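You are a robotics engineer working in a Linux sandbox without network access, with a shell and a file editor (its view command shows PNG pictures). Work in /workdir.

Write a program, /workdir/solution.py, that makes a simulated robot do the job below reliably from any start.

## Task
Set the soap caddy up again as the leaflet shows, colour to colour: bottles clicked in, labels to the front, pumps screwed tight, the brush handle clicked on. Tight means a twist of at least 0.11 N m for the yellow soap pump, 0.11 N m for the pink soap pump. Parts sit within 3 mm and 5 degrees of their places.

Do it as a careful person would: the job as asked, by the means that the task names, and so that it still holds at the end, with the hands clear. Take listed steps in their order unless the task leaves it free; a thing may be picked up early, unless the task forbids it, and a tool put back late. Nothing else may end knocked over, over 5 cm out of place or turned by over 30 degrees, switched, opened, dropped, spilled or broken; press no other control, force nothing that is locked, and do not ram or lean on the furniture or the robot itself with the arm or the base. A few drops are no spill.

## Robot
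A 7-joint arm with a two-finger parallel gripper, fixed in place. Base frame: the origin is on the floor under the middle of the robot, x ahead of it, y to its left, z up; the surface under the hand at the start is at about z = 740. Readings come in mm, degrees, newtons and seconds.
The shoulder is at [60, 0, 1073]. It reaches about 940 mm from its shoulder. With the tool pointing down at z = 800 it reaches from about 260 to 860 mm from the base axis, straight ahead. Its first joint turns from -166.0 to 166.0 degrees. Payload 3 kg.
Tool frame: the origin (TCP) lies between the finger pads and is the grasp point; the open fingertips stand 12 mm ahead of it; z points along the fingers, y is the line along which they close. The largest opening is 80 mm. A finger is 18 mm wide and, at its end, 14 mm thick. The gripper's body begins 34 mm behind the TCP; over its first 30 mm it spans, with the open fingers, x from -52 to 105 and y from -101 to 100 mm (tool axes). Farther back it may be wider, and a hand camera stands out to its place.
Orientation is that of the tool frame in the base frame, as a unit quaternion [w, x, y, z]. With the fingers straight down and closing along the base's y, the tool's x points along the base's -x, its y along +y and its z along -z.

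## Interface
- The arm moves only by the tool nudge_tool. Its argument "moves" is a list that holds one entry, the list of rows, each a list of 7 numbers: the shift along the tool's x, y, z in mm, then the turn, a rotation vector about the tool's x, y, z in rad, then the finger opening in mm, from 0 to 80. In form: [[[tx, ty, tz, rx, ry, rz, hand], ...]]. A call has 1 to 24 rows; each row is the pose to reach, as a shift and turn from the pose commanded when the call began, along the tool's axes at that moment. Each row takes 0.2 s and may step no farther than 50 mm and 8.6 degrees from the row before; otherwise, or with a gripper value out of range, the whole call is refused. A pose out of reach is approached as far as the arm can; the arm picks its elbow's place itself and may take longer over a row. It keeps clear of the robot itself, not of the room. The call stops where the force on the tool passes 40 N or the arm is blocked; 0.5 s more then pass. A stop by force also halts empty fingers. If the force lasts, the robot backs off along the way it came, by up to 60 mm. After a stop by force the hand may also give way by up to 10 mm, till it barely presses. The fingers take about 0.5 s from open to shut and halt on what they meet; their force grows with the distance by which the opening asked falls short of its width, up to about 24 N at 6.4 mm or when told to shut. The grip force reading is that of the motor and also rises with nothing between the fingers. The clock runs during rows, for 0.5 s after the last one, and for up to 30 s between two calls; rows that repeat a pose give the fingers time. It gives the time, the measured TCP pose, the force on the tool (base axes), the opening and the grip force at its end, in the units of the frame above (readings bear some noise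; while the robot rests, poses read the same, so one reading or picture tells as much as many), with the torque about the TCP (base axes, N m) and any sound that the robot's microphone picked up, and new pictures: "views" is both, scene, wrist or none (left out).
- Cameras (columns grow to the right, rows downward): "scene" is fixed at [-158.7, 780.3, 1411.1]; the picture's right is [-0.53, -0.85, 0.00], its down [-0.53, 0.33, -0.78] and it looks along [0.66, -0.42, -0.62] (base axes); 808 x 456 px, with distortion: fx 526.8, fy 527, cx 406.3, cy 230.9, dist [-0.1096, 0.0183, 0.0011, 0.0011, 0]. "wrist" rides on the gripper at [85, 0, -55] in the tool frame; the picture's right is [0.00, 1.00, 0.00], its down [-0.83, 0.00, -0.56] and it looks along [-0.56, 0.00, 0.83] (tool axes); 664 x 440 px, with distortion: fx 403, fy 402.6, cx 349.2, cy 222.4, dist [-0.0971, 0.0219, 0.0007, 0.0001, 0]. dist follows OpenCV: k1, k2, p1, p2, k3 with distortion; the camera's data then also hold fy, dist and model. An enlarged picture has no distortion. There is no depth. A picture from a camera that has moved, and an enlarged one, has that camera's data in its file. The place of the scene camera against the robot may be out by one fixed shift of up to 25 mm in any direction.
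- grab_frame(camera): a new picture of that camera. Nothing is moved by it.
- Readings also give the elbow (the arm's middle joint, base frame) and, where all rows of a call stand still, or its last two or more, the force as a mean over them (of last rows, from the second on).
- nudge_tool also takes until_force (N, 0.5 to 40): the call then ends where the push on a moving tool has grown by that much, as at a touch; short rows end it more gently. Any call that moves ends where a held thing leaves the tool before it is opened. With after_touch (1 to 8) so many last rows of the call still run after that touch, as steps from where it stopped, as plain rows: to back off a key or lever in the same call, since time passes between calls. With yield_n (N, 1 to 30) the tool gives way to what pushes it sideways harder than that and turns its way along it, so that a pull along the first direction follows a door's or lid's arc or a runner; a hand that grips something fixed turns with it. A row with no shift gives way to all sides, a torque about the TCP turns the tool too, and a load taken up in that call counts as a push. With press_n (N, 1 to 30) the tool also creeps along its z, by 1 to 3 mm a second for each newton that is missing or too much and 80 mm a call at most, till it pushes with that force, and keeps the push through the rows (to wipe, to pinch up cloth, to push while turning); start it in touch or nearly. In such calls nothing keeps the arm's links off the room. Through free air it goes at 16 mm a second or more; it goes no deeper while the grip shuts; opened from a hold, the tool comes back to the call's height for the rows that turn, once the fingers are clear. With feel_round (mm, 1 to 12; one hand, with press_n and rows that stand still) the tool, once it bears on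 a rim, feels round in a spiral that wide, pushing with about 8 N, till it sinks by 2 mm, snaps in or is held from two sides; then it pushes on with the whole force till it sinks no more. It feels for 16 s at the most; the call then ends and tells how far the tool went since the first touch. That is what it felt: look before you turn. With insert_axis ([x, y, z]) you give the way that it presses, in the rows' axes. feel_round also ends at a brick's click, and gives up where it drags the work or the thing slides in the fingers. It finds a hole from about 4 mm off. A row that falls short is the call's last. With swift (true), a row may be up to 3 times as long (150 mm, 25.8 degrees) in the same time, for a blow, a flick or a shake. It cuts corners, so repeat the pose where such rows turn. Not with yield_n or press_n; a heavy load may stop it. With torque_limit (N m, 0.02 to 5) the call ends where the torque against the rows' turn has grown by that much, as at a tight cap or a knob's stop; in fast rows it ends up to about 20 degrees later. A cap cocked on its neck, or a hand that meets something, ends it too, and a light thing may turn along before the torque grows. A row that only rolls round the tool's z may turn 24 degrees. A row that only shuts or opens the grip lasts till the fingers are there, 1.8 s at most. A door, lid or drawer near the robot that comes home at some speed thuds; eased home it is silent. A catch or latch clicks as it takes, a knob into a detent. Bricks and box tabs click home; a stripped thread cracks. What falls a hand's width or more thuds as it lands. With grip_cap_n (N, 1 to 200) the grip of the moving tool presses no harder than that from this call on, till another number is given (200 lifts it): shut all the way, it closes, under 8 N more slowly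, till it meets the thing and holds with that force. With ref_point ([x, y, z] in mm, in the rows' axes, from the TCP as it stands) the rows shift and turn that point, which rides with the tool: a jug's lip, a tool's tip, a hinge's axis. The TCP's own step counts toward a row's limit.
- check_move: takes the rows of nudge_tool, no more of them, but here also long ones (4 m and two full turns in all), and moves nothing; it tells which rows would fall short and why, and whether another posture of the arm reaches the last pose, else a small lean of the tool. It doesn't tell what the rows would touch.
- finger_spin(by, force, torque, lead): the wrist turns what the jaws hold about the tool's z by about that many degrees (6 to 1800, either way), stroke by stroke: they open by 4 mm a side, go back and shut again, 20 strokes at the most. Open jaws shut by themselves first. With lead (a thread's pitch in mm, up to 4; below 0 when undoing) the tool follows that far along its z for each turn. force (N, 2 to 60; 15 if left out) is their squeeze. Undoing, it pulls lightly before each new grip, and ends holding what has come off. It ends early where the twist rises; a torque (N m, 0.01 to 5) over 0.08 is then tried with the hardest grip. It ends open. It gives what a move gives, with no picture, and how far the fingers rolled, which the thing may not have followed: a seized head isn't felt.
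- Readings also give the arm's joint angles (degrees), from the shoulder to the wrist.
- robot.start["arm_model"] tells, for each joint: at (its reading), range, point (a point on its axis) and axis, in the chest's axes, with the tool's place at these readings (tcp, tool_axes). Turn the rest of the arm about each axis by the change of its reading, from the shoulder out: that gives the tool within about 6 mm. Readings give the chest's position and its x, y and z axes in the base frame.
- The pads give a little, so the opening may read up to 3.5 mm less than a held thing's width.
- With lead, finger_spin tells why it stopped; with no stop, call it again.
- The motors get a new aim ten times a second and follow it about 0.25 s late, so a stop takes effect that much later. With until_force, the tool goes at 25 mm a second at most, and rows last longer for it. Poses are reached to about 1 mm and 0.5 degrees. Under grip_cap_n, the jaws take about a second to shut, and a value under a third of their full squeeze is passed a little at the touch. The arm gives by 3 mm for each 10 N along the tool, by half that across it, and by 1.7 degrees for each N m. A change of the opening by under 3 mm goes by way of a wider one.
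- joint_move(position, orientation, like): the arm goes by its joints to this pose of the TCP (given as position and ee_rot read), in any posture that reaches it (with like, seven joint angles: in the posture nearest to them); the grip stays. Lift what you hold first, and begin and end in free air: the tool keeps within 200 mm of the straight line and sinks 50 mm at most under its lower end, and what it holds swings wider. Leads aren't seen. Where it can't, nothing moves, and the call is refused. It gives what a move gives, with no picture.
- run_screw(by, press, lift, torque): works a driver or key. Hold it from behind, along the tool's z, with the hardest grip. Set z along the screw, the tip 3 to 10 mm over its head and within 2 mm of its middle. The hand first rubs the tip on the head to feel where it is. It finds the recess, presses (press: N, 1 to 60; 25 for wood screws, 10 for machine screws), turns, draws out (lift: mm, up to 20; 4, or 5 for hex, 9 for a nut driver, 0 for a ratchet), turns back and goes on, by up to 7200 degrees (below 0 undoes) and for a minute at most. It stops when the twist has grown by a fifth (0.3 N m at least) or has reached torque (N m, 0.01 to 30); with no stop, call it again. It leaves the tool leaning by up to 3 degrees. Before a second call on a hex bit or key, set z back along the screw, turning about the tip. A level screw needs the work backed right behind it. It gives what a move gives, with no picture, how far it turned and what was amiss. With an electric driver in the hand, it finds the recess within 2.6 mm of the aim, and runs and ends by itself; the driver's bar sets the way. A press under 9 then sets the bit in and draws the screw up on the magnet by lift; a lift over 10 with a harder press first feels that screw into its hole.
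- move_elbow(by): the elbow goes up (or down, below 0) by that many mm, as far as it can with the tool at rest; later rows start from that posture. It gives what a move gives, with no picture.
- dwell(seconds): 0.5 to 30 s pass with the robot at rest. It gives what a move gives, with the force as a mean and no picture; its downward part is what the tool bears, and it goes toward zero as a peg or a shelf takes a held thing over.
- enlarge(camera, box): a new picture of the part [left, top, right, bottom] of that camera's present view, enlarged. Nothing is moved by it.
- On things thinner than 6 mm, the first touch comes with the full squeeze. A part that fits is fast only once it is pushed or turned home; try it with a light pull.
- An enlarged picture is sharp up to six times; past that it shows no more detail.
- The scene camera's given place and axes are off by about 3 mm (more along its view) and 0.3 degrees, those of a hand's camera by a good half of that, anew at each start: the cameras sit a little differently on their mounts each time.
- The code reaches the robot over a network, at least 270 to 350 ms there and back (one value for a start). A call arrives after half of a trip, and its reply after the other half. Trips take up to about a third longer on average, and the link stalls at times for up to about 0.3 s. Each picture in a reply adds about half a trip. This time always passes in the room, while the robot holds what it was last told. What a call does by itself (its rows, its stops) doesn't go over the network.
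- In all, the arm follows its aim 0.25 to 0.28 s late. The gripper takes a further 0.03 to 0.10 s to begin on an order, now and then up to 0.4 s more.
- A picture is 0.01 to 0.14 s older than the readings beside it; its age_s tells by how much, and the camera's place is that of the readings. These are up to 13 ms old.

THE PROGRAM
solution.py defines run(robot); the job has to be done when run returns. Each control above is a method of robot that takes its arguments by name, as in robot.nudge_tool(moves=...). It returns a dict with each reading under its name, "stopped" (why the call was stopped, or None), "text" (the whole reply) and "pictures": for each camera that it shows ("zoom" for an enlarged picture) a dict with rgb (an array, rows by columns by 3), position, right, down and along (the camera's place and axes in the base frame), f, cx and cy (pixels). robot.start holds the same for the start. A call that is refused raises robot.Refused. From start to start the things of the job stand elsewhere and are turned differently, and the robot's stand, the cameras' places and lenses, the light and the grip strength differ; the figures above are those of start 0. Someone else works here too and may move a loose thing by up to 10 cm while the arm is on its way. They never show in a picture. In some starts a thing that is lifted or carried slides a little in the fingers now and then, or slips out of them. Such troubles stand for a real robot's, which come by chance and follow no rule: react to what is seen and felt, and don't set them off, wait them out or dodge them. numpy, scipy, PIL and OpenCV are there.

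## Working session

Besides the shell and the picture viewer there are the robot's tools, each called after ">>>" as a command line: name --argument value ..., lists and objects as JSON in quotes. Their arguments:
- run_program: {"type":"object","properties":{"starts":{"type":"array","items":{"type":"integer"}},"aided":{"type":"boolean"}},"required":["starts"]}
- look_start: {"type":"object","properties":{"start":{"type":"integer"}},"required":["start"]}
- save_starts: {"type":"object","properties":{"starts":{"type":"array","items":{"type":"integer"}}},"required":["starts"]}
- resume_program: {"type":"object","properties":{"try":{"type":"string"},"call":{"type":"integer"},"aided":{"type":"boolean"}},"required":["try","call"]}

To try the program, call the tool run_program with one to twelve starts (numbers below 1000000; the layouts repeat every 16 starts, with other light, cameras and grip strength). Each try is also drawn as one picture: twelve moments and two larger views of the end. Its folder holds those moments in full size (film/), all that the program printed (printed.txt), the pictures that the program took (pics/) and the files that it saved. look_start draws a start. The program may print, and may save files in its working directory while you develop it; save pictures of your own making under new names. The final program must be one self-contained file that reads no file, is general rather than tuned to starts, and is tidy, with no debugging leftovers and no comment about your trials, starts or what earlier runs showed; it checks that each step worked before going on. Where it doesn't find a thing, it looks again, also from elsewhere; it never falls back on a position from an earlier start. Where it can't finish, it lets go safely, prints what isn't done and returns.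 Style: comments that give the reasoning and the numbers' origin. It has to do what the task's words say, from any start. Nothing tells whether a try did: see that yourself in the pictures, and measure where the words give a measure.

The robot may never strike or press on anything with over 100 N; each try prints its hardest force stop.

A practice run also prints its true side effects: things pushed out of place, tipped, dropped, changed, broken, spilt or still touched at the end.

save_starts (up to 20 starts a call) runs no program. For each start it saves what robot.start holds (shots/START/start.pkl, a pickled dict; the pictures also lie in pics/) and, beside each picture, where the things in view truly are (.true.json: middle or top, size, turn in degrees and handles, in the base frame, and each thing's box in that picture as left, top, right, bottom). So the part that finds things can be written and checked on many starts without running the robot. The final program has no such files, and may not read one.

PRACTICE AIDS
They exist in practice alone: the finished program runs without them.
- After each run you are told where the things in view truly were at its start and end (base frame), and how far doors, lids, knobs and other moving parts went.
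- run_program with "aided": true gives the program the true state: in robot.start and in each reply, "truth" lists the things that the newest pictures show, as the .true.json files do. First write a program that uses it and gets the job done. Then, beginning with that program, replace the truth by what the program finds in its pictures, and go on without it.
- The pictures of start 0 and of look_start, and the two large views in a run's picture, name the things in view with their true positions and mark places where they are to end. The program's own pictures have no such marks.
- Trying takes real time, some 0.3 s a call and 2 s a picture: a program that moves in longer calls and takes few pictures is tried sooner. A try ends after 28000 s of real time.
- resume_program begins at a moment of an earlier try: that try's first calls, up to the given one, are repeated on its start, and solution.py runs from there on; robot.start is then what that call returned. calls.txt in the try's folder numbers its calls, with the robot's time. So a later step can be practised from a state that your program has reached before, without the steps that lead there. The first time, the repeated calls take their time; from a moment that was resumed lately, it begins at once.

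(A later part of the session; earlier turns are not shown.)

View /workdir/tmp/a.png

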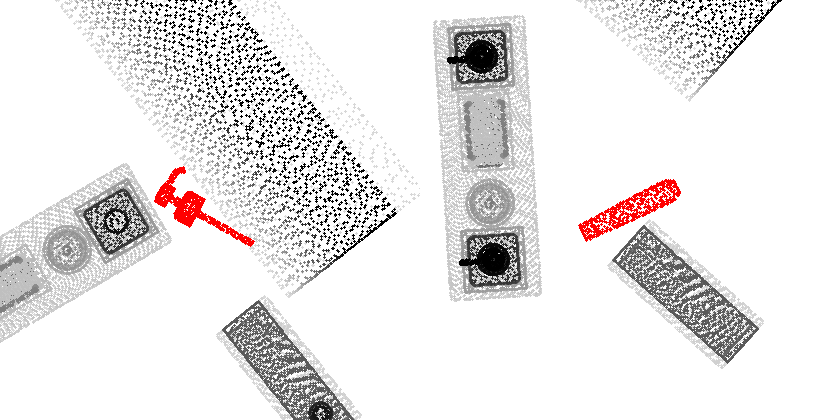

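```bash
cd /workdir; wc -l dev/*.py; cat dev/build.sh; cat dev/e_thing.py
```

```text
   224 dev/a_geom.py
    88 dev/b_things.py
   262 dev/c_arm.py
   390 dev/d_vision.py
    93 dev/dev.py
    81 dev/devfit.py
    12 dev/devjob.py
    27 dev/e1.py
    11 dev/e10.py
    24 dev/e11.py
     8 dev/e12.py
    28 dev/e13.py
    13 dev/e14.py
    25 dev/e15.py
    14 dev/e16.py
    22 dev/e2.py
    33 dev/e3.py
    27 dev/e4.py
    26 dev/e5.py
    27 dev/e6.py
    10 dev/e7.py
     8 dev/e8.py
    20 dev/e9.py
   152 dev/e_thing.py
     9 dev/ed.py
     7 dev/f1.py
    13 dev/f2.py
     8 dev/f3.py
    19 dev/f4.py
    16 dev/f5.py
   200 dev/f_plan.py
   319 dev/g_job.py
   586 dev/h_work.py
    33 dev/inject.py
    63 dev/lib0.py
    17 dev/lib1.py
    11 dev/note.py
    18 dev/ortho.py
    31 dev/rec.py
    23 dev/replay.py
    15 dev/s1.py
    30 dev/shapes_dev.py
    12 dev/x1.py
    15 dev/x2.py
    14 dev/x3.py
  3084 total
cd /workdir/dev; cat a_geom.py b_things.py c_arm.py d_vision.py e_thing.py f_plan.py g_job.py h_work.py note.py rec.py > ../solution.py; python -m pyflakes ../solution.py 2>/dev/null; python -c "compile(open('../solution.py').read(),'s','exec')"


# ---------------------------------------------------------------------------
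# What is known of each thing, and the ways to hold it
# ---------------------------------------------------------------------------

# pose: the tool in the thing's frame; width: what the fingers should find; cost: 0 for the best way
Grasp = collections.namedtuple('Grasp', 'pose width cost')
ROUND = range(0, 360, 15)
LEANS = [0] + [side * lean for lean in (10, 20, 32, 45, 58, 70, 80, 90, 102, 115, 128) for side in (1, -1)]


def turns(count):
    return np.array([turn(Z, k * 360 / count) for k in range(count)])


def grasps(point, width, yaws, cost=0.0, leans=LEANS, backs=(0, 6), plumb=0.0):
    """The hand leans only about the line along which it closes, so that the pads lie flat; plumb is the lean
    at which it points straight down. It may stay a few mm back, to keep the fingertips off what lies below."""
    return [Grasp(shift(*point) @ turn(Z, yaw) @ turn(Y, plumb + lean) @ DOWN @ shift(z=-back), width,
                  cost + abs(lean) / 15 + (back / 4 if min(backs) == 0 else 0))
            for yaw in yaws for lean in leans for back in backs]


class Thing:
    """colour is the one to search for; lookalikes are the turns that leave the outline much the same;
    same are those that change nothing; height is the level at which the origin stands at the start;
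    depth is how much higher than in its place it stands if it meets the place's rim; waists are the
    (height, width, cost) of the places at which a round thing can be taken when it lies."""

    def __init__(self, name, pieces, colour, holds=(), lookalikes=1, same=1, height=TABLE, depth=12.0, spacing=3.0,
                 printed=False, waists=()):
        self.name, self.shape, self.colour, self.printed = name, Shape(pieces, spacing), colour, printed
        self.marks, self.holds, self.height, self.depth = Marks(self.shape), holds, height, depth
        self.lookalikes, self.same, self.waists = turns(lookalikes), turns(same), waists
        self.spouted = lookalikes > 4
        self.lever = 0.7 * self.shape.radius
        self.pose = None                       # None while it isn't known
        self.likely = []                       # poses to try first when looking for it
        self.views = []                        # those taken since it last moved
        self.way_known = False                 # whether its lookalikes are told apart
        self.lifted = False                    # whether the hand has had it, so that it may be anywhere
        self.seated = False                    # set in by the hand, which felt it go home
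        self.fast = False                      # clicked in, or screwed tight
        self.spoilt = []                       # grasps with which something has gone wrong

    @property
    def middle(self):
        return apply(self.pose, self.shape.middle)

    @property
    def tilt(self):
        return angle(self.pose[:3, 2], Z)

    @property
    def upright(self):
        return self.tilt < 8

    def ways_to_hold(self):
        """Across a waist the hand closes along a level line, or nearly, where it has room beside the thing."""
        up = heading(self.pose[2, :3])
        return self.holds + [
            grasp for (z, width, cost), side, roll in itertools.product(self.waists, (1, -1), (0, 12, -12, 24, -24))
            for grasp in grasps((0, 0, z), width, [up + 90 - 90 * side + roll], cost + abs(roll) / 12,
                                range(-60, 61, 15), (0, 4, 8), side * self.tilt) if self.tilt > 30]

    def covers(self, point, margin=0):
        """Whether a point is over its foot."""
        return self.pose is not None and \
            (np.abs(apply(inverse(self.pose), point)[:2]) < self.shape.corners.max(0)[:2] + margin).all()

    def off(self, goal):
        """How far it is from a pose: its middle in mm, and in degrees."""
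        turned = angle(self.pose[:3, 2], goal[:3, 2]) if len(self.same) > 4 else \
            min(gap(self.pose @ S, goal)[1] for S in self.same)
        return np.linalg.norm(self.middle - apply(goal, self.shape.middle)), turned

    def forget(self):
        if self.pose is not None:
            self.likely = [self.pose] + self.likely[:2]
        self.pose, self.views, self.way_known = None, [], False


class Things:
    def __init__(self):
        across, along = (0, 180), (90, 270)
        self.leaflet = Thing('leaflet', leaflet_pieces(), GREY, spacing=8, printed=True)
        self.caddy = Thing('caddy', caddy_pieces(), GREY, lookalikes=2)
        self.stand = Thing('drying stand', stand_pieces(), WOOD, same=2)
        # The rack is held across its two top bars, or at need by the legs of one hoop or across its plate.
        self.rack = Thing('rack', rack_pieces(), GREY, same=2, depth=8, spacing=2, holds=(
            [grasp for x in (0, -12, 12, -23, 23) for grasp in grasps((x, 0, 41), 44, across, abs(x) / 12)]
            + grasps((0, -17, 26), 64, along, 5) + grasps((0, 17, 26), 64, along, 5)
            + grasps((0, 0, 2), 44, across, 5, plumb=180)))
        # Fingertips 43 mm over the sponge's foot stay above the rack's bars.
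        self.sponge = Thing('sponge', sponge_pieces(), PURPLE, lookalikes=2, holds=(
            grasps((0, 0, 55), 27, across, backs=(0, 2)) + grasps((0, 0, 44), 27, across, 2)
            + grasps((0, 0, 42), 74, along, 3) + grasps((-22, 0, 44), 27, across, 4)
            + grasps((22, 0, 44), 27, across, 4)))
        # The cup's rim comes 20 mm up the brush head, and the pads take the wood above it.
        self.head = Thing('brush head', head_pieces(), WOOD, same=24, waists=[(25, 42, 2)], holds=(
            grasps((0, 0, 33), 42, ROUND, backs=(0, 3)) + grasps((0, 0, 25), 42, ROUND, 2)))
        self.handle = Thing('brush handle', handle_pieces(), WOOD, same=24, height=TABLE + 8, holds=(
            grasps((0, 0, 97), 25, ROUND, backs=(0,)) + grasps((0, 0, 85), 25, ROUND, 2, backs=(0, 6))),
            waists=((106, 25, 2), (97, 25, 1), (80, 24, 0), (60, 23, 0), (40, 22, 1), (20, 21, 2), (8, 19, 3)))
        self.bottles, self.pumps = {}, {}
        for colour, word in ((YELLOW, 'yellow'), (PINK, 'pink')):
            self.bottles[colour] = Thing(word + ' bottle', bottle_pieces(colour), colour, lookalikes=4, holds=(
                grasps((0, 0, 83), 54, across + along) + grasps((0, 0, 72), 54, across + along, 1, backs=(0, 8, 14))))
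            # At 17 mm up the collar the pump's head stays 3 mm clear of the hand's body. A pump that lies with
            # its spout up can only be taken by its head.
            self.pumps[colour] = Thing(word + ' pump', pump_pieces(colour), colour, lookalikes=90, spacing=2,
                                       height=TABLE + SHELF, depth=5, holds=(
                grasps((0, 0, 17), 34, ROUND, backs=(0,)) + grasps((0, 0, 11), 34, ROUND, 1, backs=(0, 5))
                + grasps((0, 0, 41), 23, ROUND, 5, backs=(0, 4, 8))),
                waists=((9, 34, 0), (41, 23, 3), (-20, 6, 4), (-42, 6, 5), (-62, 6, 6)))
        # Large and plainly coloured things come first: what they account for can't mislead the later ones.
        self.all = [self.leaflet, self.caddy, *self.bottles.values(), self.sponge, self.stand, *self.pumps.values(),
                    self.handle, self.head, self.rack]

    def others(self, *but):
        return [thing for thing in self.all if thing.pose is not None and thing not in but]

    def hangs(self, thing):
        """A pump or the handle may hang in any of the stand's holes."""
        if self.stand.pose is None or thing.height == TABLE:
            return []
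        return [self.stand.pose @ shift(x, 0, thing.height - TABLE) for x in STAND_HOLES]

    def place_of(self, part):
        """Where the leaflet shows a part."""
        places = {self.rack: (TRAY, 0, 0), self.sponge: (TRAY, 0, RACK_PLATE), self.head: (CUP, 0, 0),
                  self.handle: (CUP, 0, STUD_SEAT)}
        for colour, x in SOCKET.items():
            places[self.bottles[colour]], places[self.pumps[colour]] = (x, 0, 0), (x, 0, COLLAR_TIGHT)
        return self.caddy.pose @ shift(z=FLOOR) @ shift(*places[part])

    def askew(self, part):
        """The rack may come to stand with one edge on the tray's rim, or with both."""
        if part is not self.rack:
            return []
        place, half = self.place_of(part), part.shape.corners.max(0)
        return [place @ shift(*(4 * way + high * Z)) @ turn(np.cross(way, Z), np.degrees(slope / abs(half @ way)))
                for way in (X, -X, Y, -Y) for high, slope in ((part.depth / 2, part.depth / 2), (part.depth, 0))]

    def in_place(self, part):
        """Within the task's 3 mm and 5 degrees. A catch or a thread leaves a part less play than that; so what
        pictures show beyond it, up to half as much again, is their error."""
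        if part.pose is None or self.caddy.pose is None:
            return False
        mm, degrees = np.array(part.off(self.place_of(part))) / (1.5 if part.fast else 1)
        return mm < 3 and degrees < 5
```

```bash
cd /workdir; cat dev/f_plan.py
```

```text
# ---------------------------------------------------------------------------
# Planning: ways to hold and to go that are in reach and keep clear
# ---------------------------------------------------------------------------

FAR = 25.0                                     # clearances are told up to this
ABOVE_ALL = TABLE + 190                        # the tallest thing, a loose pump on its bottle, ends 168 mm up
CAMERA_ELEVATION = 55.8                        # of the hand's camera while the tool points down
HAND_CAMERA = shift(85, 0, -55) @ turn(Y, CAMERA_ELEVATION - 90) @ turn(Z, 90)

Plan = collections.namedtuple('Plan', 'grasp goal cost')


def spread(width):
    """The opening with which to come and go: 6 mm to spare on each side."""
    return min(OPEN, width + 12.0)


def lowest(solid, pose):
    return (solid.corners @ pose[2, :3]).min() + pose[2, 3]


def raised(pose, by):
    return shift(z=by) @ pose


def resting(solid, pose, spot):
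    """The pose, shifted till the solid rests on a spot."""
    return shift(*spot) @ shift(*-apply(pose, solid.middle)[:2], -lowest(solid, pose)) @ pose


def above_all(pose):
    """The pose, raised till the whole hand is above everything."""
    return raised(pose, max(0, ABOVE_ALL - lowest(hand(OPEN), pose)))


def eye_pose(target, azimuth, elevation, distance):
    """The tool's pose from which its camera looks at a point."""
    pose = tool_pose((0, 0, 0), azimuth, (0, np.radians(elevation - CAMERA_ELEVATION)))
    camera = pose @ HAND_CAMERA
    return shift(*(target - distance * camera[:3, 2] - camera[:3, 3])) @ pose


def way_out(thing, grasp):
    """How far the open hand goes back along its fingers till they are clear of the thing."""
    points = apply(inverse(grasp.pose), thing.shape.cloud)
    return max(30.0, 12 + 10 - points[np.abs(points[:, 0]) < 20, 2].min())


class Room:
    """The obstacles: the table, some things, and the scene camera, which stands near the arm."""

    def __init__(self, things, kinematics, camera):
        self.kinematics, self.camera = kinematics, camera
        self.clouds = [(thing.middle, thing.shape.radius, apply(thing.pose, thing.shape.cloud).astype(np.float32))
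                       for thing in things]
        self.high = np.vstack([camera] + [cloud[cloud[:, 2] > TABLE + 60][::6] for _, _, cloud in self.clouds])

    def clearance(self, solid, poses):
        """The least distance of a solid from the obstacles over some poses."""
        least, low, high = FAR, solid.corners.min(0), solid.corners.max(0)
        for pose in poses:
            least = min(least, lowest(solid, pose) - TABLE)
            back, centre = inverse(pose).astype(np.float32), apply(pose, solid.middle)
            for middle, radius, cloud in self.clouds:
                if least > 0 and np.linalg.norm(middle - centre) < radius + solid.radius + least:
                    points = cloud @ back[:3, :3].T + back[:3, 3]
                    points = points[((points > low - least) & (points < high + least)).all(1)]
                    least = min(least, solid.distance(points).min(initial=FAR))
            if least <= 0:
                break
        return least

    def space(self, spots, level):
        """How far each spot is, seen from above, from all that rises over a level."""
        points = np.vstack([self.camera] + [cloud[cloud[:, 2] > level][::10] for _, _, cloud in self.clouds])
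        return np.array([np.linalg.norm(points[:, :2] - spot[:2], axis=1).min() for spot in spots])

    def arm_clear(self, postures):
        for q in postures:
            for a, b, radius in self.kinematics.links(q):
                along = ((self.high - a) @ (b - a) / ((b - a) @ (b - a))).clip(0, 1)
                distance = np.linalg.norm(self.high - a - along[:, None] * (b - a), axis=1) - radius
                if distance.min() < 10 or distance[0] < 70 or min(a[2], b[2]) < TABLE + radius + 10:
                    return False
        return True

    def headroom(self, thing, pose, margin=9.0):
        """How far above a pose the thing is clear of all that stands round it."""
        for by in np.arange(160.0, 0, -4):
            if self.clearance(thing.shape, [raised(pose, by)]) < margin:
                return by + 4
        return 12.0

    def visit(self, tool, grasp, back, least):
        """The cost of the hand's coming to a pose and leaving it, with and without the thing."""
        open_hand, out = hand(spread(grasp.width)), tool @ shift(z=-back)
        rise = np.arange(0, max(1, ABOVE_ALL - lowest(open_hand, out)), 30)
        clear = self.clearance(open_hand, [tool, tool @ shift(z=-back / 2)] + [raised(out, by) for by in rise])
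        if clear >= least:
            clear = min(clear, self.clearance(hand(grasp.width), [raised(tool, by) for by in (15, 40, 75)]))
        return np.inf if clear < least else 4 * max(0, 1 - clear / 12) ** 2

    def reach(self, tools, back=45):
        """The cost of each pose to the arm, which also has to be able to draw back from it and to rise."""
        tools = np.asarray(tools)
        q, spare = self.kinematics.solve(tools)
        if back:
            for poses in (shift(z=80) @ tools, [above_all(tool) for tool in tools @ shift(z=-back)]):
                spare = np.minimum(spare, self.kinematics.solve(poses, q, rounds=12)[1])
        lean = np.degrees(np.arccos(-tools[:, 2, 2].clip(-1, 1)))
        return np.where((spare > 5) & (lean < 85), np.maximum(0, 20 - spare) / 6 + (lean / 45) ** 2, np.inf), q

    def plans(self, thing, goals=None, holds=None):
        """Ways to take a thing and, if goals are given, to set it down at one of them; the best first."""
        holds = [g for g in holds or thing.ways_to_hold() if (thing.pose @ g.pose)[2, 2] < -0.4
                 and lowest(hand(spread(g.width)), thing.pose @ g.pose) > TABLE + 2]
        if not holds:
            return
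        reach, postures = self.reach([thing.pose @ g.pose for g in holds])
        # Costs are only worked out for what is first in the queue, and put it back by as much.
        queue = [(g.cost + r + 1.5 * sum(max(gap(g.pose, other.pose)) < 16 for other in thing.spoilt), k, None, False)
                 for k, (g, r) in enumerate(zip(holds, reach)) if r < np.inf]
        heapq.heapify(queue)
        count, visits = itertools.count(), {}
        while queue:
            cost, k, place, checked = heapq.heappop(queue)
            grasp = holds[k]
            if checked:
                yield Plan(grasp, place and goals[place[1]], cost)
            elif place is None:
                own = thing.shape.cloud
                if hand(grasp.width + 7).distance(apply(inverse(grasp.pose), own)).min() < 2.5:
                    continue
                cost += self.visit(thing.pose @ grasp.pose, grasp, way_out(thing, grasp), 2.0)
                if cost == np.inf or not self.arm_clear([postures[k]]):
                    continue
                if goals is None:
                    heapq.heappush(queue, (cost, k, (), True))
                    continue
                for j, (r, q) in enumerate(zip(*self.reach(np.asarray(goals) @ grasp.pose))):
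                    if r < np.inf:
                        rolled = abs(q[6] - postures[k][6]) / 400
                        heapq.heappush(queue, (cost + r + rolled, k, (next(count), j, q), False))
            else:
                tool = goals[place[1]] @ grasp.pose
                key = (*tool[:3].round(1).ravel(), grasp.width)
                if key not in visits:
                    visits[key] = self.visit(tool, grasp, way_out(thing, grasp), 0.5) \
                        if self.arm_clear([place[2]]) else np.inf
                if visits[key] < np.inf:
                    heapq.heappush(queue, (cost + visits[key], k, place, True))

    def shove(self, thing, table):
        """The stroke, as two poses of the shut hand, that best pushes a lying thing into the open, along itself or
        across; or None. The hand's body needs 110 mm to each side, and 10 mm of way cost as much as 1 mm of that."""
        shut, skin, steps = hand(0.0), apply(thing.pose, thing.shape.skin), np.arange(0, 260, 10)
        centre, best, stroke = skin.mean(0), 10, None
        tilts = [(0, 0), (0, 0.25), (0, -0.25), (0, 0.55), (0, -0.55), (0.3, 0), (-0.3, 0)]
        for quarter, aside in itertools.product(range(0, 360, 90), (0, 15, -15)):
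            way = turn(Z, heading(thing.pose[:3, 2]) + quarter + aside)[:3, 0]
            path, moves = centre + steps[:, None] * way, np.array([shift(*step * way) for step in steps])
            gains = np.minimum(self.space(path, TABLE + 45), 130) - steps / 10
            free = [ok and self.clearance(thing.shape, [raised(move @ thing.pose, 4)]) > -2
                    for move, ok in zip(moves, table.holds(path, 70))]
            behind = ((centre - skin) @ way)[np.abs(np.cross(way, skin - centre)[:, 2]) < 9].max(initial=0)
            for tilt, yaw in itertools.product(tilts, range(0, 360, 30)):
                tool = tool_pose(centre - (behind + 22) * way, heading(way) + yaw, tilt)
                tools = moves @ raised(tool, TABLE + 5 - lowest(shut, tool))
                clear = (ok and self.clearance(shut, [tool]) > 3 for ok, tool in zip(free, tools))
                end = gains[:max(1, len(list(itertools.takewhile(bool, clear))) - 1)].argmax()
                gain = gains[end] - gains[0] - 5 * (yaw % 90 > 0) - abs(aside) / 3
                if gain > best and self.reach(tools[[0, end + 1]])[0].max() < np.inf and self.clearance(
                        shut, [raised(tools[k], by) for k in (0, end + 1) for by in range(30, 180, 30)]) > 3:
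                    best, stroke = gain, tools[[0, end + 1]]
        return stroke

    def routes(self, start, q, goal, solids, floor):
        """Ways up, across and down, each leg as (pose, degrees turned); the lowest and shortest first.
        solids ride with the tool, and cross with their lowest points above the floor."""
        level = max(pose[2, 3] + max(0, *(floor - lowest(solid, pose @ at) for solid, at in solids))
                    for pose in (start, goal))
        inward = unit((self.kinematics.shoulder - (start + goal)[:3, 3] / 2) * [1, 1, 0])
        short = wrap(yaw_and_tilt(goal)[0] - yaw_and_tilt(start)[0])
        turnings = short, short - np.copysign(360, short)
        for rise, aside, turning in itertools.product((0, 25, 50, 85, 130, 200), (0, 90, -90), turnings):
            up, over = (raised(pose, level + rise - pose[2, 3]) for pose in (start, goal))
            legs = [(up, 0), (over, turning), (goal, 0)]
            if aside:                          # all the turning is done at a place nearer in or farther out
                via = (up + over)[:3, 3] / 2 + aside * inward
                before, after = (shift(*(via - pose[:3, 3])) @ pose for pose in (up, over))
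                legs[1:2] = [(before, 0), (after, turning), (over, 0)]
            paths = [sampled(a, *leg) for a, leg in zip([start] + [pose for pose, _ in legs], legs)]
            crossing = sum(paths[1:-1], [])
            if all(self.clearance(solid, [pose @ at for pose in crossing]) >= 10 for solid, at in solids) \
                    and all(self.clearance(solid, [pose @ at for pose in paths[-1]]) >= 1 for solid, at in solids):
                postures = self.kinematics.follow(q, sum(paths, []))
                if postures is not None and self.arm_clear(postures[::2]):
                    yield legs, sum(paths, [])
```

```bash
cd /workdir; cat dev/h_work.py | head -330
```

```text
# ---------------------------------------------------------------------------
# Handling
# ---------------------------------------------------------------------------

THREAD_TURN = 892.0                            # degrees from the thread's first catch to tight: 2.5 turns, nearly
THREAD_SINK = (COLLAR_LOOSE - COLLAR_TIGHT) / THREAD_TURN
TIGHT = 0.11                                   # N m, as the task asks
AWKWARD = 10.0                                 # a plan's cost with the hand far aslant or close to things
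TWIST_NOISE = 0.021                            # N m, the scatter of one reading


class Handler(Watcher):
    """Takes things, carries them and sets them down."""

    def choose(self, thing, goals=None, holds=None, ignoring=()):
        return next(self.room(thing, *ignoring).plans(thing, goals, holds), None)

    def approach(self, thing, grasp):
        """Brings the open fingers round a thing. It may have been moved while the arm was on its way, so
        there is a look from above everything and another from just before it."""
        arm, before = self.arm, grasp.pose @ shift(z=-way_out(thing, grasp))
        self.grasp, self.sought = grasp, thing
        arm.asked, planned = spread(grasp.width), thing.pose @ before
        self.travel(above_all(planned))
        seen = thing.lifted                    # what fell has just been measured, and may lie behind something
        for near, pose in ((False, before), (True, grasp.pose)):
            views = [self.look()] + ([] if near else [self.look('scene')])
            self.review(views)
            if near or support(thing, views[:1], self.things.others(thing))[2] > 0.6:
                seen |= self.confirm(thing, views[0], mm=3 if near else 6)
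            if gap(planned, thing.pose @ before)[0] > 5:
                raise Trouble('the %s has shifted' % thing.name)
            if near and not seen or arm.creep(thing.pose @ pose):
                thing.forget()
                raise Trouble('something is in the way of the fingers or the view at the ' + thing.name)
        arm.settle(thing.pose @ grasp.pose)

    def close_on(self, thing, grasp):
        """The pads give by up to 3.5 mm."""
        self.arm.grip(0.0)
        thing.lifted = self.arm.width > 1
        if not grasp.width - 5 < self.arm.width < grasp.width + 2.5:
            raise Trouble('the fingers closed to %.0f mm on the %s' % (self.arm.width, thing.name))

    def take(self, thing, grasp):
        arm = self.arm
        self.approach(thing, grasp)
        self.held, self.origin = thing, thing.pose
        thing.seated = thing.fast = False
        self.in_hand = inverse(arm.pose) @ thing.pose
        self.close_on(thing, grasp)
        lying = inverse(arm.pose) @ thing.pose     # the pads have pushed it into their middle
        self.in_hand = shift(y=-(lying @ grasp.pose)[1, 3]) @ lying
        arm.reach(raised(arm.pose, self.room().headroom(thing, thing.pose)), step=10)
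        self.look_in_hand()

    def look_in_hand(self, again=False):
        """Measures how the thing lies in the hand now. Between flat pads it can slide, and turn about the
        line along which they close, but hardly move otherwise. If it is plainly not where it was, it is sought
        by its colours, and lower down and swung over, where its weight would take it. One picture tells
        little of distance, so such a pose has to fit much better to be believed; when the thing has missed
        its place, the scene camera is asked as well."""
        thing, arm, views = self.held, self.arm, [self.look(camera) for camera in ('wrist', 'scene')[:1 + again]]
        if not self.gripping():
            raise Trouble('the %s is not in the fingers' % thing.name)
        others, expected, sliding = self.things.others(thing), thing.pose, np.array([1, 0.5, 1, 0.2, 1, 0.2])

        def fitted(pose):
            thing.pose = pose
            fit({thing: leeway(2, 2, sliding)}, views, others, frame=arm.pose, reaches=(3, 2, 1.2, 0.7, 0.4, 0.3))
            return np.prod(support(thing, views, others)[:2]), thing.pose

        quality, pose = fitted(expected)
        note('first', quality)
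        if quality < 0.64 or again:
            evidence, free = Evidence(thing, views, others, None), np.floor(sliding)
            twists = evidence.random.normal(size=(1500, 6)) * leeway(8, 15, free)
            guesses = [evidence.climb(arm.pose @ twisted(twists) @ self.in_hand, free, 4, axes=arm.pose[:3, :3])[0]]
            guesses += [raised(arm.pose @ turn(Y, by) @ self.in_hand, -down)
                        for by in (0, 9, -9, 18, -18) for down in (0, 5, 10, 15)]
            kept = max(quality, 0.45) + (0.04 if again else 0.2), pose if quality > 0.4 else expected
            pose = max([kept, *map(fitted, guesses)], key=lambda pair: pair[0])[1]
        thing.pose, self.in_hand = pose, inverse(arm.pose) @ pose
        note('in hand', thing.name, quality, twist_of(inverse(arm.pose) @ thing.pose @ inverse(expected) @ arm.pose) * [1, 1, 1, 57, 57, 57])
        return views[0]

    def gripping(self):
        return self.arm.width > max(1, self.grasp.width - 8)

    def track(self, base, view):
        """Measures a thing that may have been nudged, and gives its move, which what stands in it shares.
        A part in the caddy is never more than a millimetre or two from its place, however often it is nudged."""
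        things, others, before = self.things, self.things.others(base), base.pose
        if support(base, [view], others)[2] < 0.15:
            return np.eye(4)
        if base is not things.caddy:
            base.pose = shift(*(things.place_of(base) - before)[:2, 3] / 2) @ before
        self.refine(base, [view], STANDING, mm=3.5 if base is things.caddy else 1.0)
        moved = base.pose @ inverse(before)
        note('track', base.name, base.pose[:2, 3] - before[:2, 3], gap(before, base.pose)[1])
        for other in others:
            if other is not self.held and other.pose[2, 3] > before[2, 3] + 2 and base.covers(other.pose[:3, 3]):
                other.pose = moved @ other.pose
        return moved

    def put(self, goal, bases=(), click=False):
        """Lowers the held thing into a pose, by feel for the last part. bases are the loose things that
        receive it, the lowest first, which are measured once more from close by."""
        thing, arm = self.held, self.arm
        hover = self.room().headroom(thing, goal)
        self.travel(raised(goal, hover) @ inverse(self.in_hand))
        for again in (False, True, True):
            view = self.look_in_hand(again)
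            self.review([view])
            for base in bases:
                middle, moved = base.middle, self.track(base, view)
                goal = (moved if base is bases[0] else shift(*(base.middle - middle))) @ goal
            tool = goal @ inverse(self.in_hand)
            arm.reach(raised(tool, hover), step=10)
            arm.heard = []
            if hover > 18:
                arm.creep(raised(tool, 12))
            if self.seat(goal, click):
                thing.pose, thing.seated, thing.fast = goal, bool(bases), click
                return self.let_go()
            arm.reach(raised(arm.pose, tool[2, 3] + hover - arm.pose[2, 3]), step=8)
        raise Trouble('the %s does not go into its place' % thing.name)

    def seat(self, goal, click):
        """Presses the held thing home and tells whether it is there. A catch takes 3 to 6 N to snap."""
        thing, arm = self.held, self.arm

        def on_rim():
            high = (arm.pose @ self.in_hand - goal)[2, 3]
            note('seat', thing.name, 'high', high, (arm.pose @ self.in_hand - goal)[:2, 3], arm.reading['force'], arm.heard)
            return high > thing.depth / 2 and not (click and arm.snapped)

        if lowest(thing.shape, goal) < TABLE + 1:  # on the bare table there is no rim to miss
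            arm.creep(raised(goal, -4) @ inverse(self.in_hand), step=2)
            return True
        arm.press(6 if click else 4)
        if on_rim():                           # or so it seems, if it has slid down in the fingers
            self.look_in_hand(again=True)
            if on_rim():
                arm.press(8, feel_round=3)
        for force in (11, 16):
            if click and not arm.snapped and not on_rim():
                arm.press(force, rows=8)
        return arm.snapped if click else not on_rim()

    def let_go(self):
        """Opens, draws the fingers back off the thing, and looks where it has come to rest."""
        thing, arm = self.held, self.arm
        back = way_out(thing, Grasp(inverse(self.in_hand), self.grasp.width, 0))
        arm.grip(spread(self.grasp.width))
        self.held, thing.views = None, []
        arm.reach(arm.pose @ shift(z=-back), step=15)
        thing.fast = thing.fast and arm.snapped
        self.confirm(thing, self.look(), mm=3)

    def free_spots(self, thing):
        """A few free places on the table, in easy reach and not far from a thing."""
        spots, shoulder = self.table.points[::8, ::8][self.table.seen[::8, ::8]], self.kinematics.shoulder
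        spots = spots[self.table.holds(spots, 90) & (np.abs(np.hypot(*(spots - shoulder).T[:2]) - 580) < 130)]
        free = self.room(thing).space(spots, TABLE)
        order = np.argsort(np.abs(np.linalg.norm(spots - thing.middle, axis=1) - 100) / 8 - np.minimum(free, 140))
        return [spots[k] for k in order[:4] if free[k] > 65]

    def resting_places(self, thing, tilt):
        """Where a thing may wait at some tilt: on the table, or a pump upright in the stand or loosely on its
        bottle. One that is to lie has its top point across the arm, from where the wrist can stand it up."""
        things = self.things
        if tilt or thing.height == TABLE:
            tipped = turn(Y, -tilt) @ turn(Z, -heading(thing.pose[2, :3]) if thing.tilt < 165 else 0)
            yaws = (-120, -90, -60, 60, 90, 120) if tilt == thing.tilt else range(0, 360, 30)
            return [resting(thing.shape, turn(Z, heading(spot - self.kinematics.shoulder) + yaw) @ tipped, spot)
                    for spot in self.free_spots(thing) for yaw in yaws]
        if not thing.spouted:
            return []
        bottle = things.bottles[thing.colour]
        around = self.room(thing, things.stand, bottle)
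        places = things.hangs(thing) + ([raised(bottle.pose, COLLAR_LOOSE)] if bottle.fast else [])
        return [place @ S for place in places for S in turns(24) if around.clearance(thing.shape, [place @ S]) > 3]

    def shove(self, thing):
        """Where a fallen thing lies too near others to be taken, the shut fingertips push it into the open."""
        arm, stroke = self.arm, self.room(thing).shove(thing, self.table)
        note('shove', stroke is not None and stroke[:, :3, 3])
        if stroke is not None:
            arm.grip(0.0)
            self.travel(above_all(stroke[0]))
            if not arm.creep(stroke[0]):
                arm.creep(stroke[1])
                thing.pose = shift(*(arm.pose - stroke[0])[:2, 3]) @ thing.pose
            arm.creep(above_all(arm.pose))
            thing.forget()
            raise Trouble('the %s had to be pushed into the open' % thing.name)

    def set_aside(self, thing):
        """Puts a thing where it is easier to take, and as near upright as can well be: what is upside down is
        first turned on its side. Tells whether there was a way to."""
        options = []
        for tilt in [0] + [60, 90] * int(thing.tilt > 115) + [thing.tilt] * (not thing.upright):
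            goals = self.resting_places(thing, tilt)
            plan = goals and self.choose(thing, goals)
            if plan:
                options.append((plan.cost + AWKWARD * tilt / 140, plan))
        if options:
            plan = min(options, key=lambda option: option[0])[1]
            note('aside', thing.name, np.array([p.cost for _, p in options]), plan.goal[:3, 3], angle(plan.goal[:3, 2], Z), plan.grasp.width)
            self.take(thing, plan.grasp)
            self.put(plan.goal)
        elif not thing.upright:
            self.shove(thing)
        return bool(options)

    def know(self, thing):
        """Makes sure of a thing's pose and of which way it faces. Where the sides that the camera can get at
        don't tell, the thing is moved to a free place."""
        if not (self.study(thing) or thing.holds and not thing.seated and self.set_aside(thing) and self.study(thing)):
            raise Trouble('it does not show which way the %s faces' % thing.name)

    def bring(self, thing, goals, bases, click=False):
        """Takes a thing to one of the goal poses. If no one grasp serves well at both ends, a loose part that is
        in the way is moved first, or the thing itself is set down and taken anew."""
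        things = self.things
        self.know(thing)
        plan = self.choose(thing, goals)
        cost = plan.cost if plan else np.inf
        if cost > AWKWARD:
            loose = [other for other in things.others(thing, *bases) if other.holds and not other.seated]
            without = ((other, self.choose(thing, goals, ignoring=[other])) for other in loose)
            in_way = (other for other, freed in without if freed and freed.cost < cost - AWKWARD / 2)
            if any(map(self.set_aside, in_way)) or not (plan and thing.upright) and self.set_aside(thing):
                plan = self.choose(thing, goals)
        if not plan:
            raise Trouble('there is no way yet to take the %s to its place' % thing.name)
        note('plan', thing.name, plan.cost, 'tilt', np.degrees(yaw_and_tilt(plan.grasp.pose)[1]), plan.grasp.pose[:3, 3])
        self.take(thing, plan.grasp)
        self.put(plan.goal, bases, click)

    def put_back(self):
        """Sets the held thing down where it came from, or else on a free place of the table, or at the last
        where it is. What has missed the stand's narrow hole once isn't tried there again."""
        arm, thing = self.arm, self.held
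        thing.pose = arm.pose @ self.in_hand
        for goal in [self.origin] + [resting(thing.shape, thing.pose, spot) for spot in self.free_spots(thing)] + [None]:
            if not self.held or not self.gripping():
                return
            try:
                if goal is None:
                    arm.creep(raised(arm.pose, TABLE - lowest(thing.shape, arm.pose @ self.in_hand)))
                else:
                    arm.creep(raised(arm.pose, self.room().headroom(thing, arm.pose @ self.in_hand) + 20))
                    self.put(goal)
            except Trouble as trouble:
                print('putting the %s back: %s' % (thing.name, trouble))

    def free_hand(self):
        """After trouble: lets go safely, and takes the hand up above everything."""
        arm = self.arm
        if self.held:
            self.put_back()
        if self.held:
            self.held.pose = arm.pose @ self.in_hand
            self.held.forget()
            self.held = None
        if arm.asked == 0:
            arm.grip(spread(arm.width))
        if lowest(hand(OPEN), arm.pose) < ABOVE_ALL - 5:
            arm.move(arm.pose @ shift(z=-40), step=10)
            arm.move(above_all(arm.pose), step=25)
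        arm.grip(OPEN)


# ---------------------------------------------------------------------------
# The job
# ---------------------------------------------------------------------------

Step = collections.namedtuple('Step', 'name done do')


class Job(Handler):
    def __init__(self, robot):
        super().__init__(robot)
        self.thread = THREAD_TURN              # as last measured
        self.turned = {}                       # degrees, for each pump that sits on its bottle's thread
        self.astray = set()                    # pumps that are to come off again
        self.facing = set()                    # pumps that were seen to face the front once they were tight
        self.pressed = {}                      # for each bottle, the pops heard until it was last pressed home
        self.inspected, self.failures = False, collections.Counter()

    def set_in(self, thing, base=None, click=False):
        """A part that goes on or into another loose part is centred on where that one really is."""
        things = self.things
        goal, bases = things.place_of(thing), [things.caddy]
        if base:
            goal = shift(*((base.middle - apply(things.place_of(base), base.shape.middle)) * [1, 1, 0])) @ goal
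            bases.append(base)
        # A rack that leans stays so between the pads. On the table it comes to stand level, and is easy to see.
        if thing is things.rack and things.caddy.covers(thing.middle):
            for part in filter(lambda part: thing.covers(part.middle), (things.sponge, thing)):
                self.set_aside(part)
        self.bring(thing, goal @ thing.same, bases, click)
        if not click:                          # with no catch to be heard, only pictures tell that it sits well
            first = self.look_at(thing)
            self.measure(thing, [first, self.look_at(thing, [first])])

    def measure(self, part, views):
        """Measures a part at its place, free to be off in any way. One that seems to be off is looked at from up
        to two more sides before that is believed."""
        things, closer = self.things, []
        start = shift(*(things.place_of(part) - part.pose)[:3, 3]) @ part.pose

        def fitted(pose):
            part.pose = pose
            for _ in range(1 if pose is start else 2):
                fit({part: leeway(1.5, 2, TUMBLED)}, part.views, things.others(part))
            return self.borne_out(part, part.views) + 0.03 * things.in_place(part), part.pose

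        while True:
            part.views = views + closer
            found = [fitted(pose) for pose in [start] + things.askew(part)]
            quality, part.pose = max(found, key=lambda pair: pair[0])
            note('measure', part.name, part.off(things.place_of(part)), quality, [round(q, 2) for q, _ in found])
            if things.in_place(part) or len(closer) == 2:
                break
            closer.append(self.look_at(part, part.views[-2:]))
```

```bash
cd /workdir; cat dev/h_work.py | tail -n +331
```

```text
        if quality < 0.45:
            part.forget()
            raise Trouble('the %s does not show in its place' % part.name)
        if things.in_place(part):
            self.set_level(part)

    @staticmethod
    def sits_on(pump, bottle):
        if pump.pose is None or bottle.pose is None:
            return False
        x, y, z = apply(inverse(bottle.pose), pump.pose[:3, 3])
        return np.hypot(x, y) < 5 and abs(z - COLLAR_LOOSE) < 12

    def started(self, pump, bottle):
        return self.sits_on(pump, bottle) and pump in self.turned and pump not in self.astray

    def start_pump(self, pump, bottle):
        """The thread catches wherever the pump is set on, so the spout starts as far round from the front as
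        the thread will turn it. A pump that is on already is undone first."""
        for _ in range(14):
            if not self.sits_on(pump, bottle) or self.turned.get(pump, 0) <= 0:
                break
            self.stroke(pump, bottle, -20 - self.turned[pump])
            sunk = self.read_thread(pump, bottle)
            if sunk > max(0, self.turned[pump]) + 180:
                self.turned[pump] = sunk
        else:
            raise Trouble('the %s does not come off' % pump.name)
        self.turned.pop(pump, None)
        self.astray.discard(pump)
        self.facing.discard(pump)
        self.bring(pump, [bottle.pose @ shift(z=COLLAR_LOOSE) @ turn(Z, self.thread)], [self.things.caddy, bottle])
        self.turned[pump] = 0.0

    def read_thread(self, pump, bottle):
        """Measures a pump on its bottle, and tells by its height how many degrees it has gone down the thread.
        Which way it faces is known better from the wrist's turning than from so close a view."""
        view, way = self.look(), pump.pose[:3, :3]
        for base in (self.things.caddy, bottle):
            self.track(base, view)
        self.confirm(pump, view, mm=3)
        self.refine(pump, [view], np.array([0.3, 0.3, 1, 0.1, 0.1, 0]))
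        pump.pose[:3, :3] = way
        note('thread', self.turned[pump], (bottle.pose[2, 3] + COLLAR_LOOSE - pump.pose[2, 3]) / THREAD_SINK, heading(pump.pose[:3, 0]), heading(bottle.pose[:3, 0]))
        return (bottle.pose[2, 3] + COLLAR_LOOSE - pump.pose[2, 3]) / THREAD_SINK

    def plan_stroke(self, pump, wanted):
        """The grasp, clear of the spout and along the pump's axis, from which the wrist turns farthest."""
        room, options = self.room(pump), []
        steps = np.copysign(np.arange(0, min(300, abs(wanted) + 15), 15), wanted)
        low, high = self.kinematics.limits[:, 6]
        for yaw in (90, 270, 65, 115, 245, 295):
            grasp = grasps((0, 0, 17.5), 34, [yaw], leans=[0], backs=[0])[0]
            tools = pump.pose @ grasp.pose @ np.array([turn(Z, by) for by in steps])
            (q,), (spare,) = self.kinematics.solve(tools[:1])
            if spare > 5 and room.visit(tools[0], grasp, 55, 3) < np.inf:
                free = [low + 12 < q[6] + by < high - 12 and room.clearance(hand(spread(34)), [tool]) > 5
                        for by, tool in zip(steps, tools)]
                options.append((min(abs(wanted), 15 * ((free + [False]).index(False) - 1)), grasp))
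        by, grasp = max(options, key=lambda option: option[0], default=(0, None))
        if by <= 0:
            raise Trouble('there is no room to turn the ' + pump.name)
        return grasp, np.copysign(by, wanted)

    def stroke(self, pump, bottle, wanted):
        """Takes a pump by its collar and turns it along its thread by as much of so many degrees as the wrist
        allows. Tells whether it came to be tight."""
        self.know(pump)
        arm, pump.fast = self.arm, False
        self.pressed.pop(bottle, None)
        sunk = THREAD_SINK * np.clip(self.turned[pump], 0, THREAD_TURN)
        pump.pose = shift(*bottle.pose[:3, 3]) @ shift(z=COLLAR_LOOSE - sunk) @ turn(Z, heading(pump.pose[:3, 0]))
        grasp, by = self.plan_stroke(pump, wanted)
        tool, arm.asked = pump.pose @ grasp.pose, spread(grasp.width)
        self.travel(above_all(tool))
        if arm.creep(tool):
            pump.forget()
            raise Trouble('the fingers touched the ' + pump.name)
        arm.settle(tool)
        self.close_on(pump, grasp)
        start, stopped, count = arm.pose, False, self.turned[pump]
        if by < 0:
            self.roll(-6, 1.5)
            self.roll(by + 6, 10)
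        else:                                  # a stop comes a quarter of a second late: short rows near the end
            ends = np.clip(self.thread + np.array([-np.inf, -120, -12, 12, np.inf]) - count, 0, by)
            stopped = any(map(self.roll, np.diff(ends), (10, 4, 1, 4)))
        rolled = wrap(heading(start[:3, 0]) - heading(arm.pose[:3, 0]) - by / 2) + by / 2
        self.turned[pump] += rolled
        pump.pose, pump.views = pump.pose @ turn(Z, -rolled) @ shift(z=-THREAD_SINK * rolled), []
        note('stroke', by, self.turned[pump], stopped, arm.reading['force'], arm.reading['wrist_torque'], arm.heard)
        tight = stopped and self.tighten()
        arm.grip(spread(grasp.width))
        arm.reach(above_all(arm.aim), step=25)
        return tight

    def roll(self, by, step):
        """Turns clockwise, seen from above, and sinks with the thread; tells whether the twist rose."""
        while abs(by) > 0.1:
            part = np.clip(by, -24 * step, 24 * step)
            rows = min(24, int(np.ceil(abs(part) / step)))
            twists = np.arange(1, rows + 1)[:, None] / rows * [0, 0, part * THREAD_SINK, 0, 0, np.radians(part)]
            if self.arm.nudge(twists, **({'torque_limit': TIGHT + TWIST_NOISE} if by > 0 else {})):
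                return True
            by -= part
        return False

    def tighten(self):
        """Goes on in steps of 0.6 degrees, each worth up to 0.2 N m, till the twist is enough beyond doubt.
        The pads may slip at little more than is asked; then it takes the mean of many readings to tell."""
        felt = []
        for _ in range(24):
            self.arm.nudge([[0, 0, 0, 0, 0, np.radians(0.6)]] * 2)
            felt.append(self.arm.twist)
            counts = np.arange(1, len(felt) + 1)
            if (np.cumsum(felt[::-1]) / counts > TIGHT + 4 * TWIST_NOISE / np.sqrt(counts)).any():
                note('tighten', np.array(felt))
                return True
        note('not tight', np.array(felt))
        return False

    def screw(self, pump, bottle):
        """Turns the pump down stroke by stroke till it is tight. It has to come off again if it doesn't sink
        with its turning, or jams on the way."""
        for _ in range(12):
            tight = self.stroke(pump, bottle, max(60, self.thread + 30 - self.turned[pump]))
            sunk = self.read_thread(pump, bottle)
            if sunk < (THREAD_TURN if tight else min(self.turned[pump], THREAD_TURN)) - 350:
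                self.astray.add(pump)
                raise Trouble('the %s does not follow its thread' % pump.name)
            if tight:
                pump.fast = True
                return
        raise Trouble('the %s does not get tight' % pump.name)

    @staticmethod
    def spout_off(pump, bottle):
        return wrap(heading(pump.pose[:3, 0]) - heading(bottle.pose[:3, 0]))

    def check_spout(self, pump, bottle):
        """Looks from two sides, and at need from two more, where the tight pump's spout has come to stand. If it
        is astray, the pump has to be started anew."""
        views = []
        for _ in range(2):
            for _ in range(2):
                views.append(self.look_at(pump, views))
            self.review(views)
            pump.views = views
            self.refine(bottle, views, STANDING, mm=1.5)
            for _ in range(2):                 # the colours find the spout to 2 degrees, its edges to one
                self.tell_way(pump)
                self.refine(pump, views, mm=3)
            short = self.spout_off(pump, bottle)
            note('tight', short, self.thread)
            if abs(short) < 4:
                return self.facing.add(pump)
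        # The thread is only to blame if the wrist's turning says so too; else the pump turned in the fingers.
        self.thread = np.median([self.thread, self.thread - short, self.turned[pump]])
        self.astray.add(pump)
        raise Trouble('the spout is %.0f degrees off' % short)

    def click_again(self, bottle, pump):
        """Handling a pump makes its bottle's catch pop open, so the bottle is taken from the side, under the
        pump, and pressed home again. A catch that still holds stays silent. The pads also square the bottle up,
        to within a degree; its play in the socket takes up a part of what the spout is off."""
        arm = self.arm
        holds = [g for z, cost in ((78, 0), (68, 0.5), (84, 1)) for g in grasps(
            (0, 0, z), 54, range(0, 360, 90), cost, leans=(38, -38, 46, -46, 54, -54, 62, -62), backs=(14, 20, 26))]
        plan = self.choose(bottle, holds=holds)
        if not plan:
            raise Trouble('there is no way to press the ' + bottle.name)
        note('side', plan.cost, np.degrees(yaw_and_tilt(plan.grasp.pose)[1]), plan.grasp.pose[:3, 3])
        self.approach(bottle, plan.grasp)
        share = np.clip(self.spout_off(pump, bottle) / 3, -1.5, 1.5)
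        square = self.things.place_of(bottle) @ turn(Z, 1 - share) @ inverse(bottle.pose)
        arm.reach(square @ arm.aim)
        arm.heard = []
        self.close_on(bottle, plan.grasp)
        for force in (7, 12, 17):
            if not arm.snapped:
                arm.press(force, rows=8)
                note('again', force, arm.reading['force'], arm.heard)
        arm.grip(spread(plan.grasp.width))
        arm.reach(arm.pose @ shift(z=-way_out(bottle, plan.grasp)), step=10)
        if arm.snapped or not arm.heard:
            self.pressed[bottle] = arm.pops
        for thing in (bottle, pump):
            thing.pose, thing.views = square @ thing.pose, []
        self.review([self.look()])

    def inspect(self):
        """Measures the finished caddy from three sides."""
        things, views = self.things, []
        for _ in range(3):
            views.append(self.look_at(things.caddy, views, distance=400, above=45))
        self.review(views)
        self.refine(things.caddy, views)
        for part in filter(lambda thing: thing.holds, things.others()):
            self.measure(part, views)
        self.inspected = True

    def steps(self):
        """Looking comes first, then the leaflet's order."""
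        things, at, partial = self.things, self.things.in_place, functools.partial
        pairs = list(zip(things.pumps.values(), things.bottles.values()))

        def placing(thing, done, base=None, click=False):
            return Step('%s %s' % (thing.name, 'clicked in place' if click else 'in place'), done,
                        partial(self.set_in, thing, base, click))

        def found(thing):                      # the job can be done without the leaflet and the stand
            spare = thing in (things.leaflet, things.stand) and self.failures[thing.name + ' found'] > 1
            return spare or thing.pose is not None and (thing.way_known or not thing.spouted)

        steps = [Step('the table looked over', lambda: self.calibrated, self.look_round)]
        steps += [Step(thing.name + ' found', partial(found, thing), partial(self.know, thing)) for thing in things.all]
        steps += [placing(thing, lambda t=thing: at(t) and (t.seated or t is not things.rack), base)
                  for thing, base in ((things.rack, None), (things.sponge, things.rack), (things.head, None))]
        steps += [placing(bottle, lambda p=pump, b=bottle: at(b) and (b.fast or self.sits_on(p, b)), click=True)
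                  for pump, bottle in pairs]
        for pump, bottle in pairs:
            steps += [Step(pump.name + ' on its bottle', partial(self.started, pump, bottle),
                           partial(self.start_pump, pump, bottle)),
                      Step(pump.name + ' tight', lambda p=pump: p.fast, partial(self.screw, pump, bottle)),
                      Step(pump.name + ' facing the front', lambda p=pump: p in self.facing,
                           partial(self.check_spout, pump, bottle))]
        steps += [Step(bottle.name + ' still clicked in', lambda b=bottle: self.pressed.get(b) == self.arm.pops,
                       partial(self.click_again, bottle, pump)) for pump, bottle in pairs]
        steps.append(placing(things.handle, lambda: at(things.handle) and things.handle.fast, things.head, True))
        return steps + [Step('the result checked', lambda: self.inspected, self.inspect)]

    def work(self):
        """Always does the first step that isn't done, so that what comes undone is made good. It gives up
        when a step has failed nine times, and tells which steps are left."""
        steps = self.steps()
        for _ in range(100):
            step = next((step for step in steps if not step.done()), None)
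            if step is None or self.failures[step.name] == 9:
                break
            self.inspected, self.sought = False, None
            try:
                step.do()
            except (Trouble, self.robot.Refused) as trouble:
                print('%s: %s' % (step.name, trouble))
                if self.sought and self.failures[step.name]:
                    self.sought.spoilt.append(self.grasp)
                self.free_hand()
            self.failures[step.name] += not step.done()
            note('done', step.name, step.done())
        self.free_hand()
        return [step.name for step in steps if not step.done()]


def run(robot):
    missing = Job(robot).work()
    print('Not done: ' + ', '.join(missing) if missing else 'The caddy is set up.')
```

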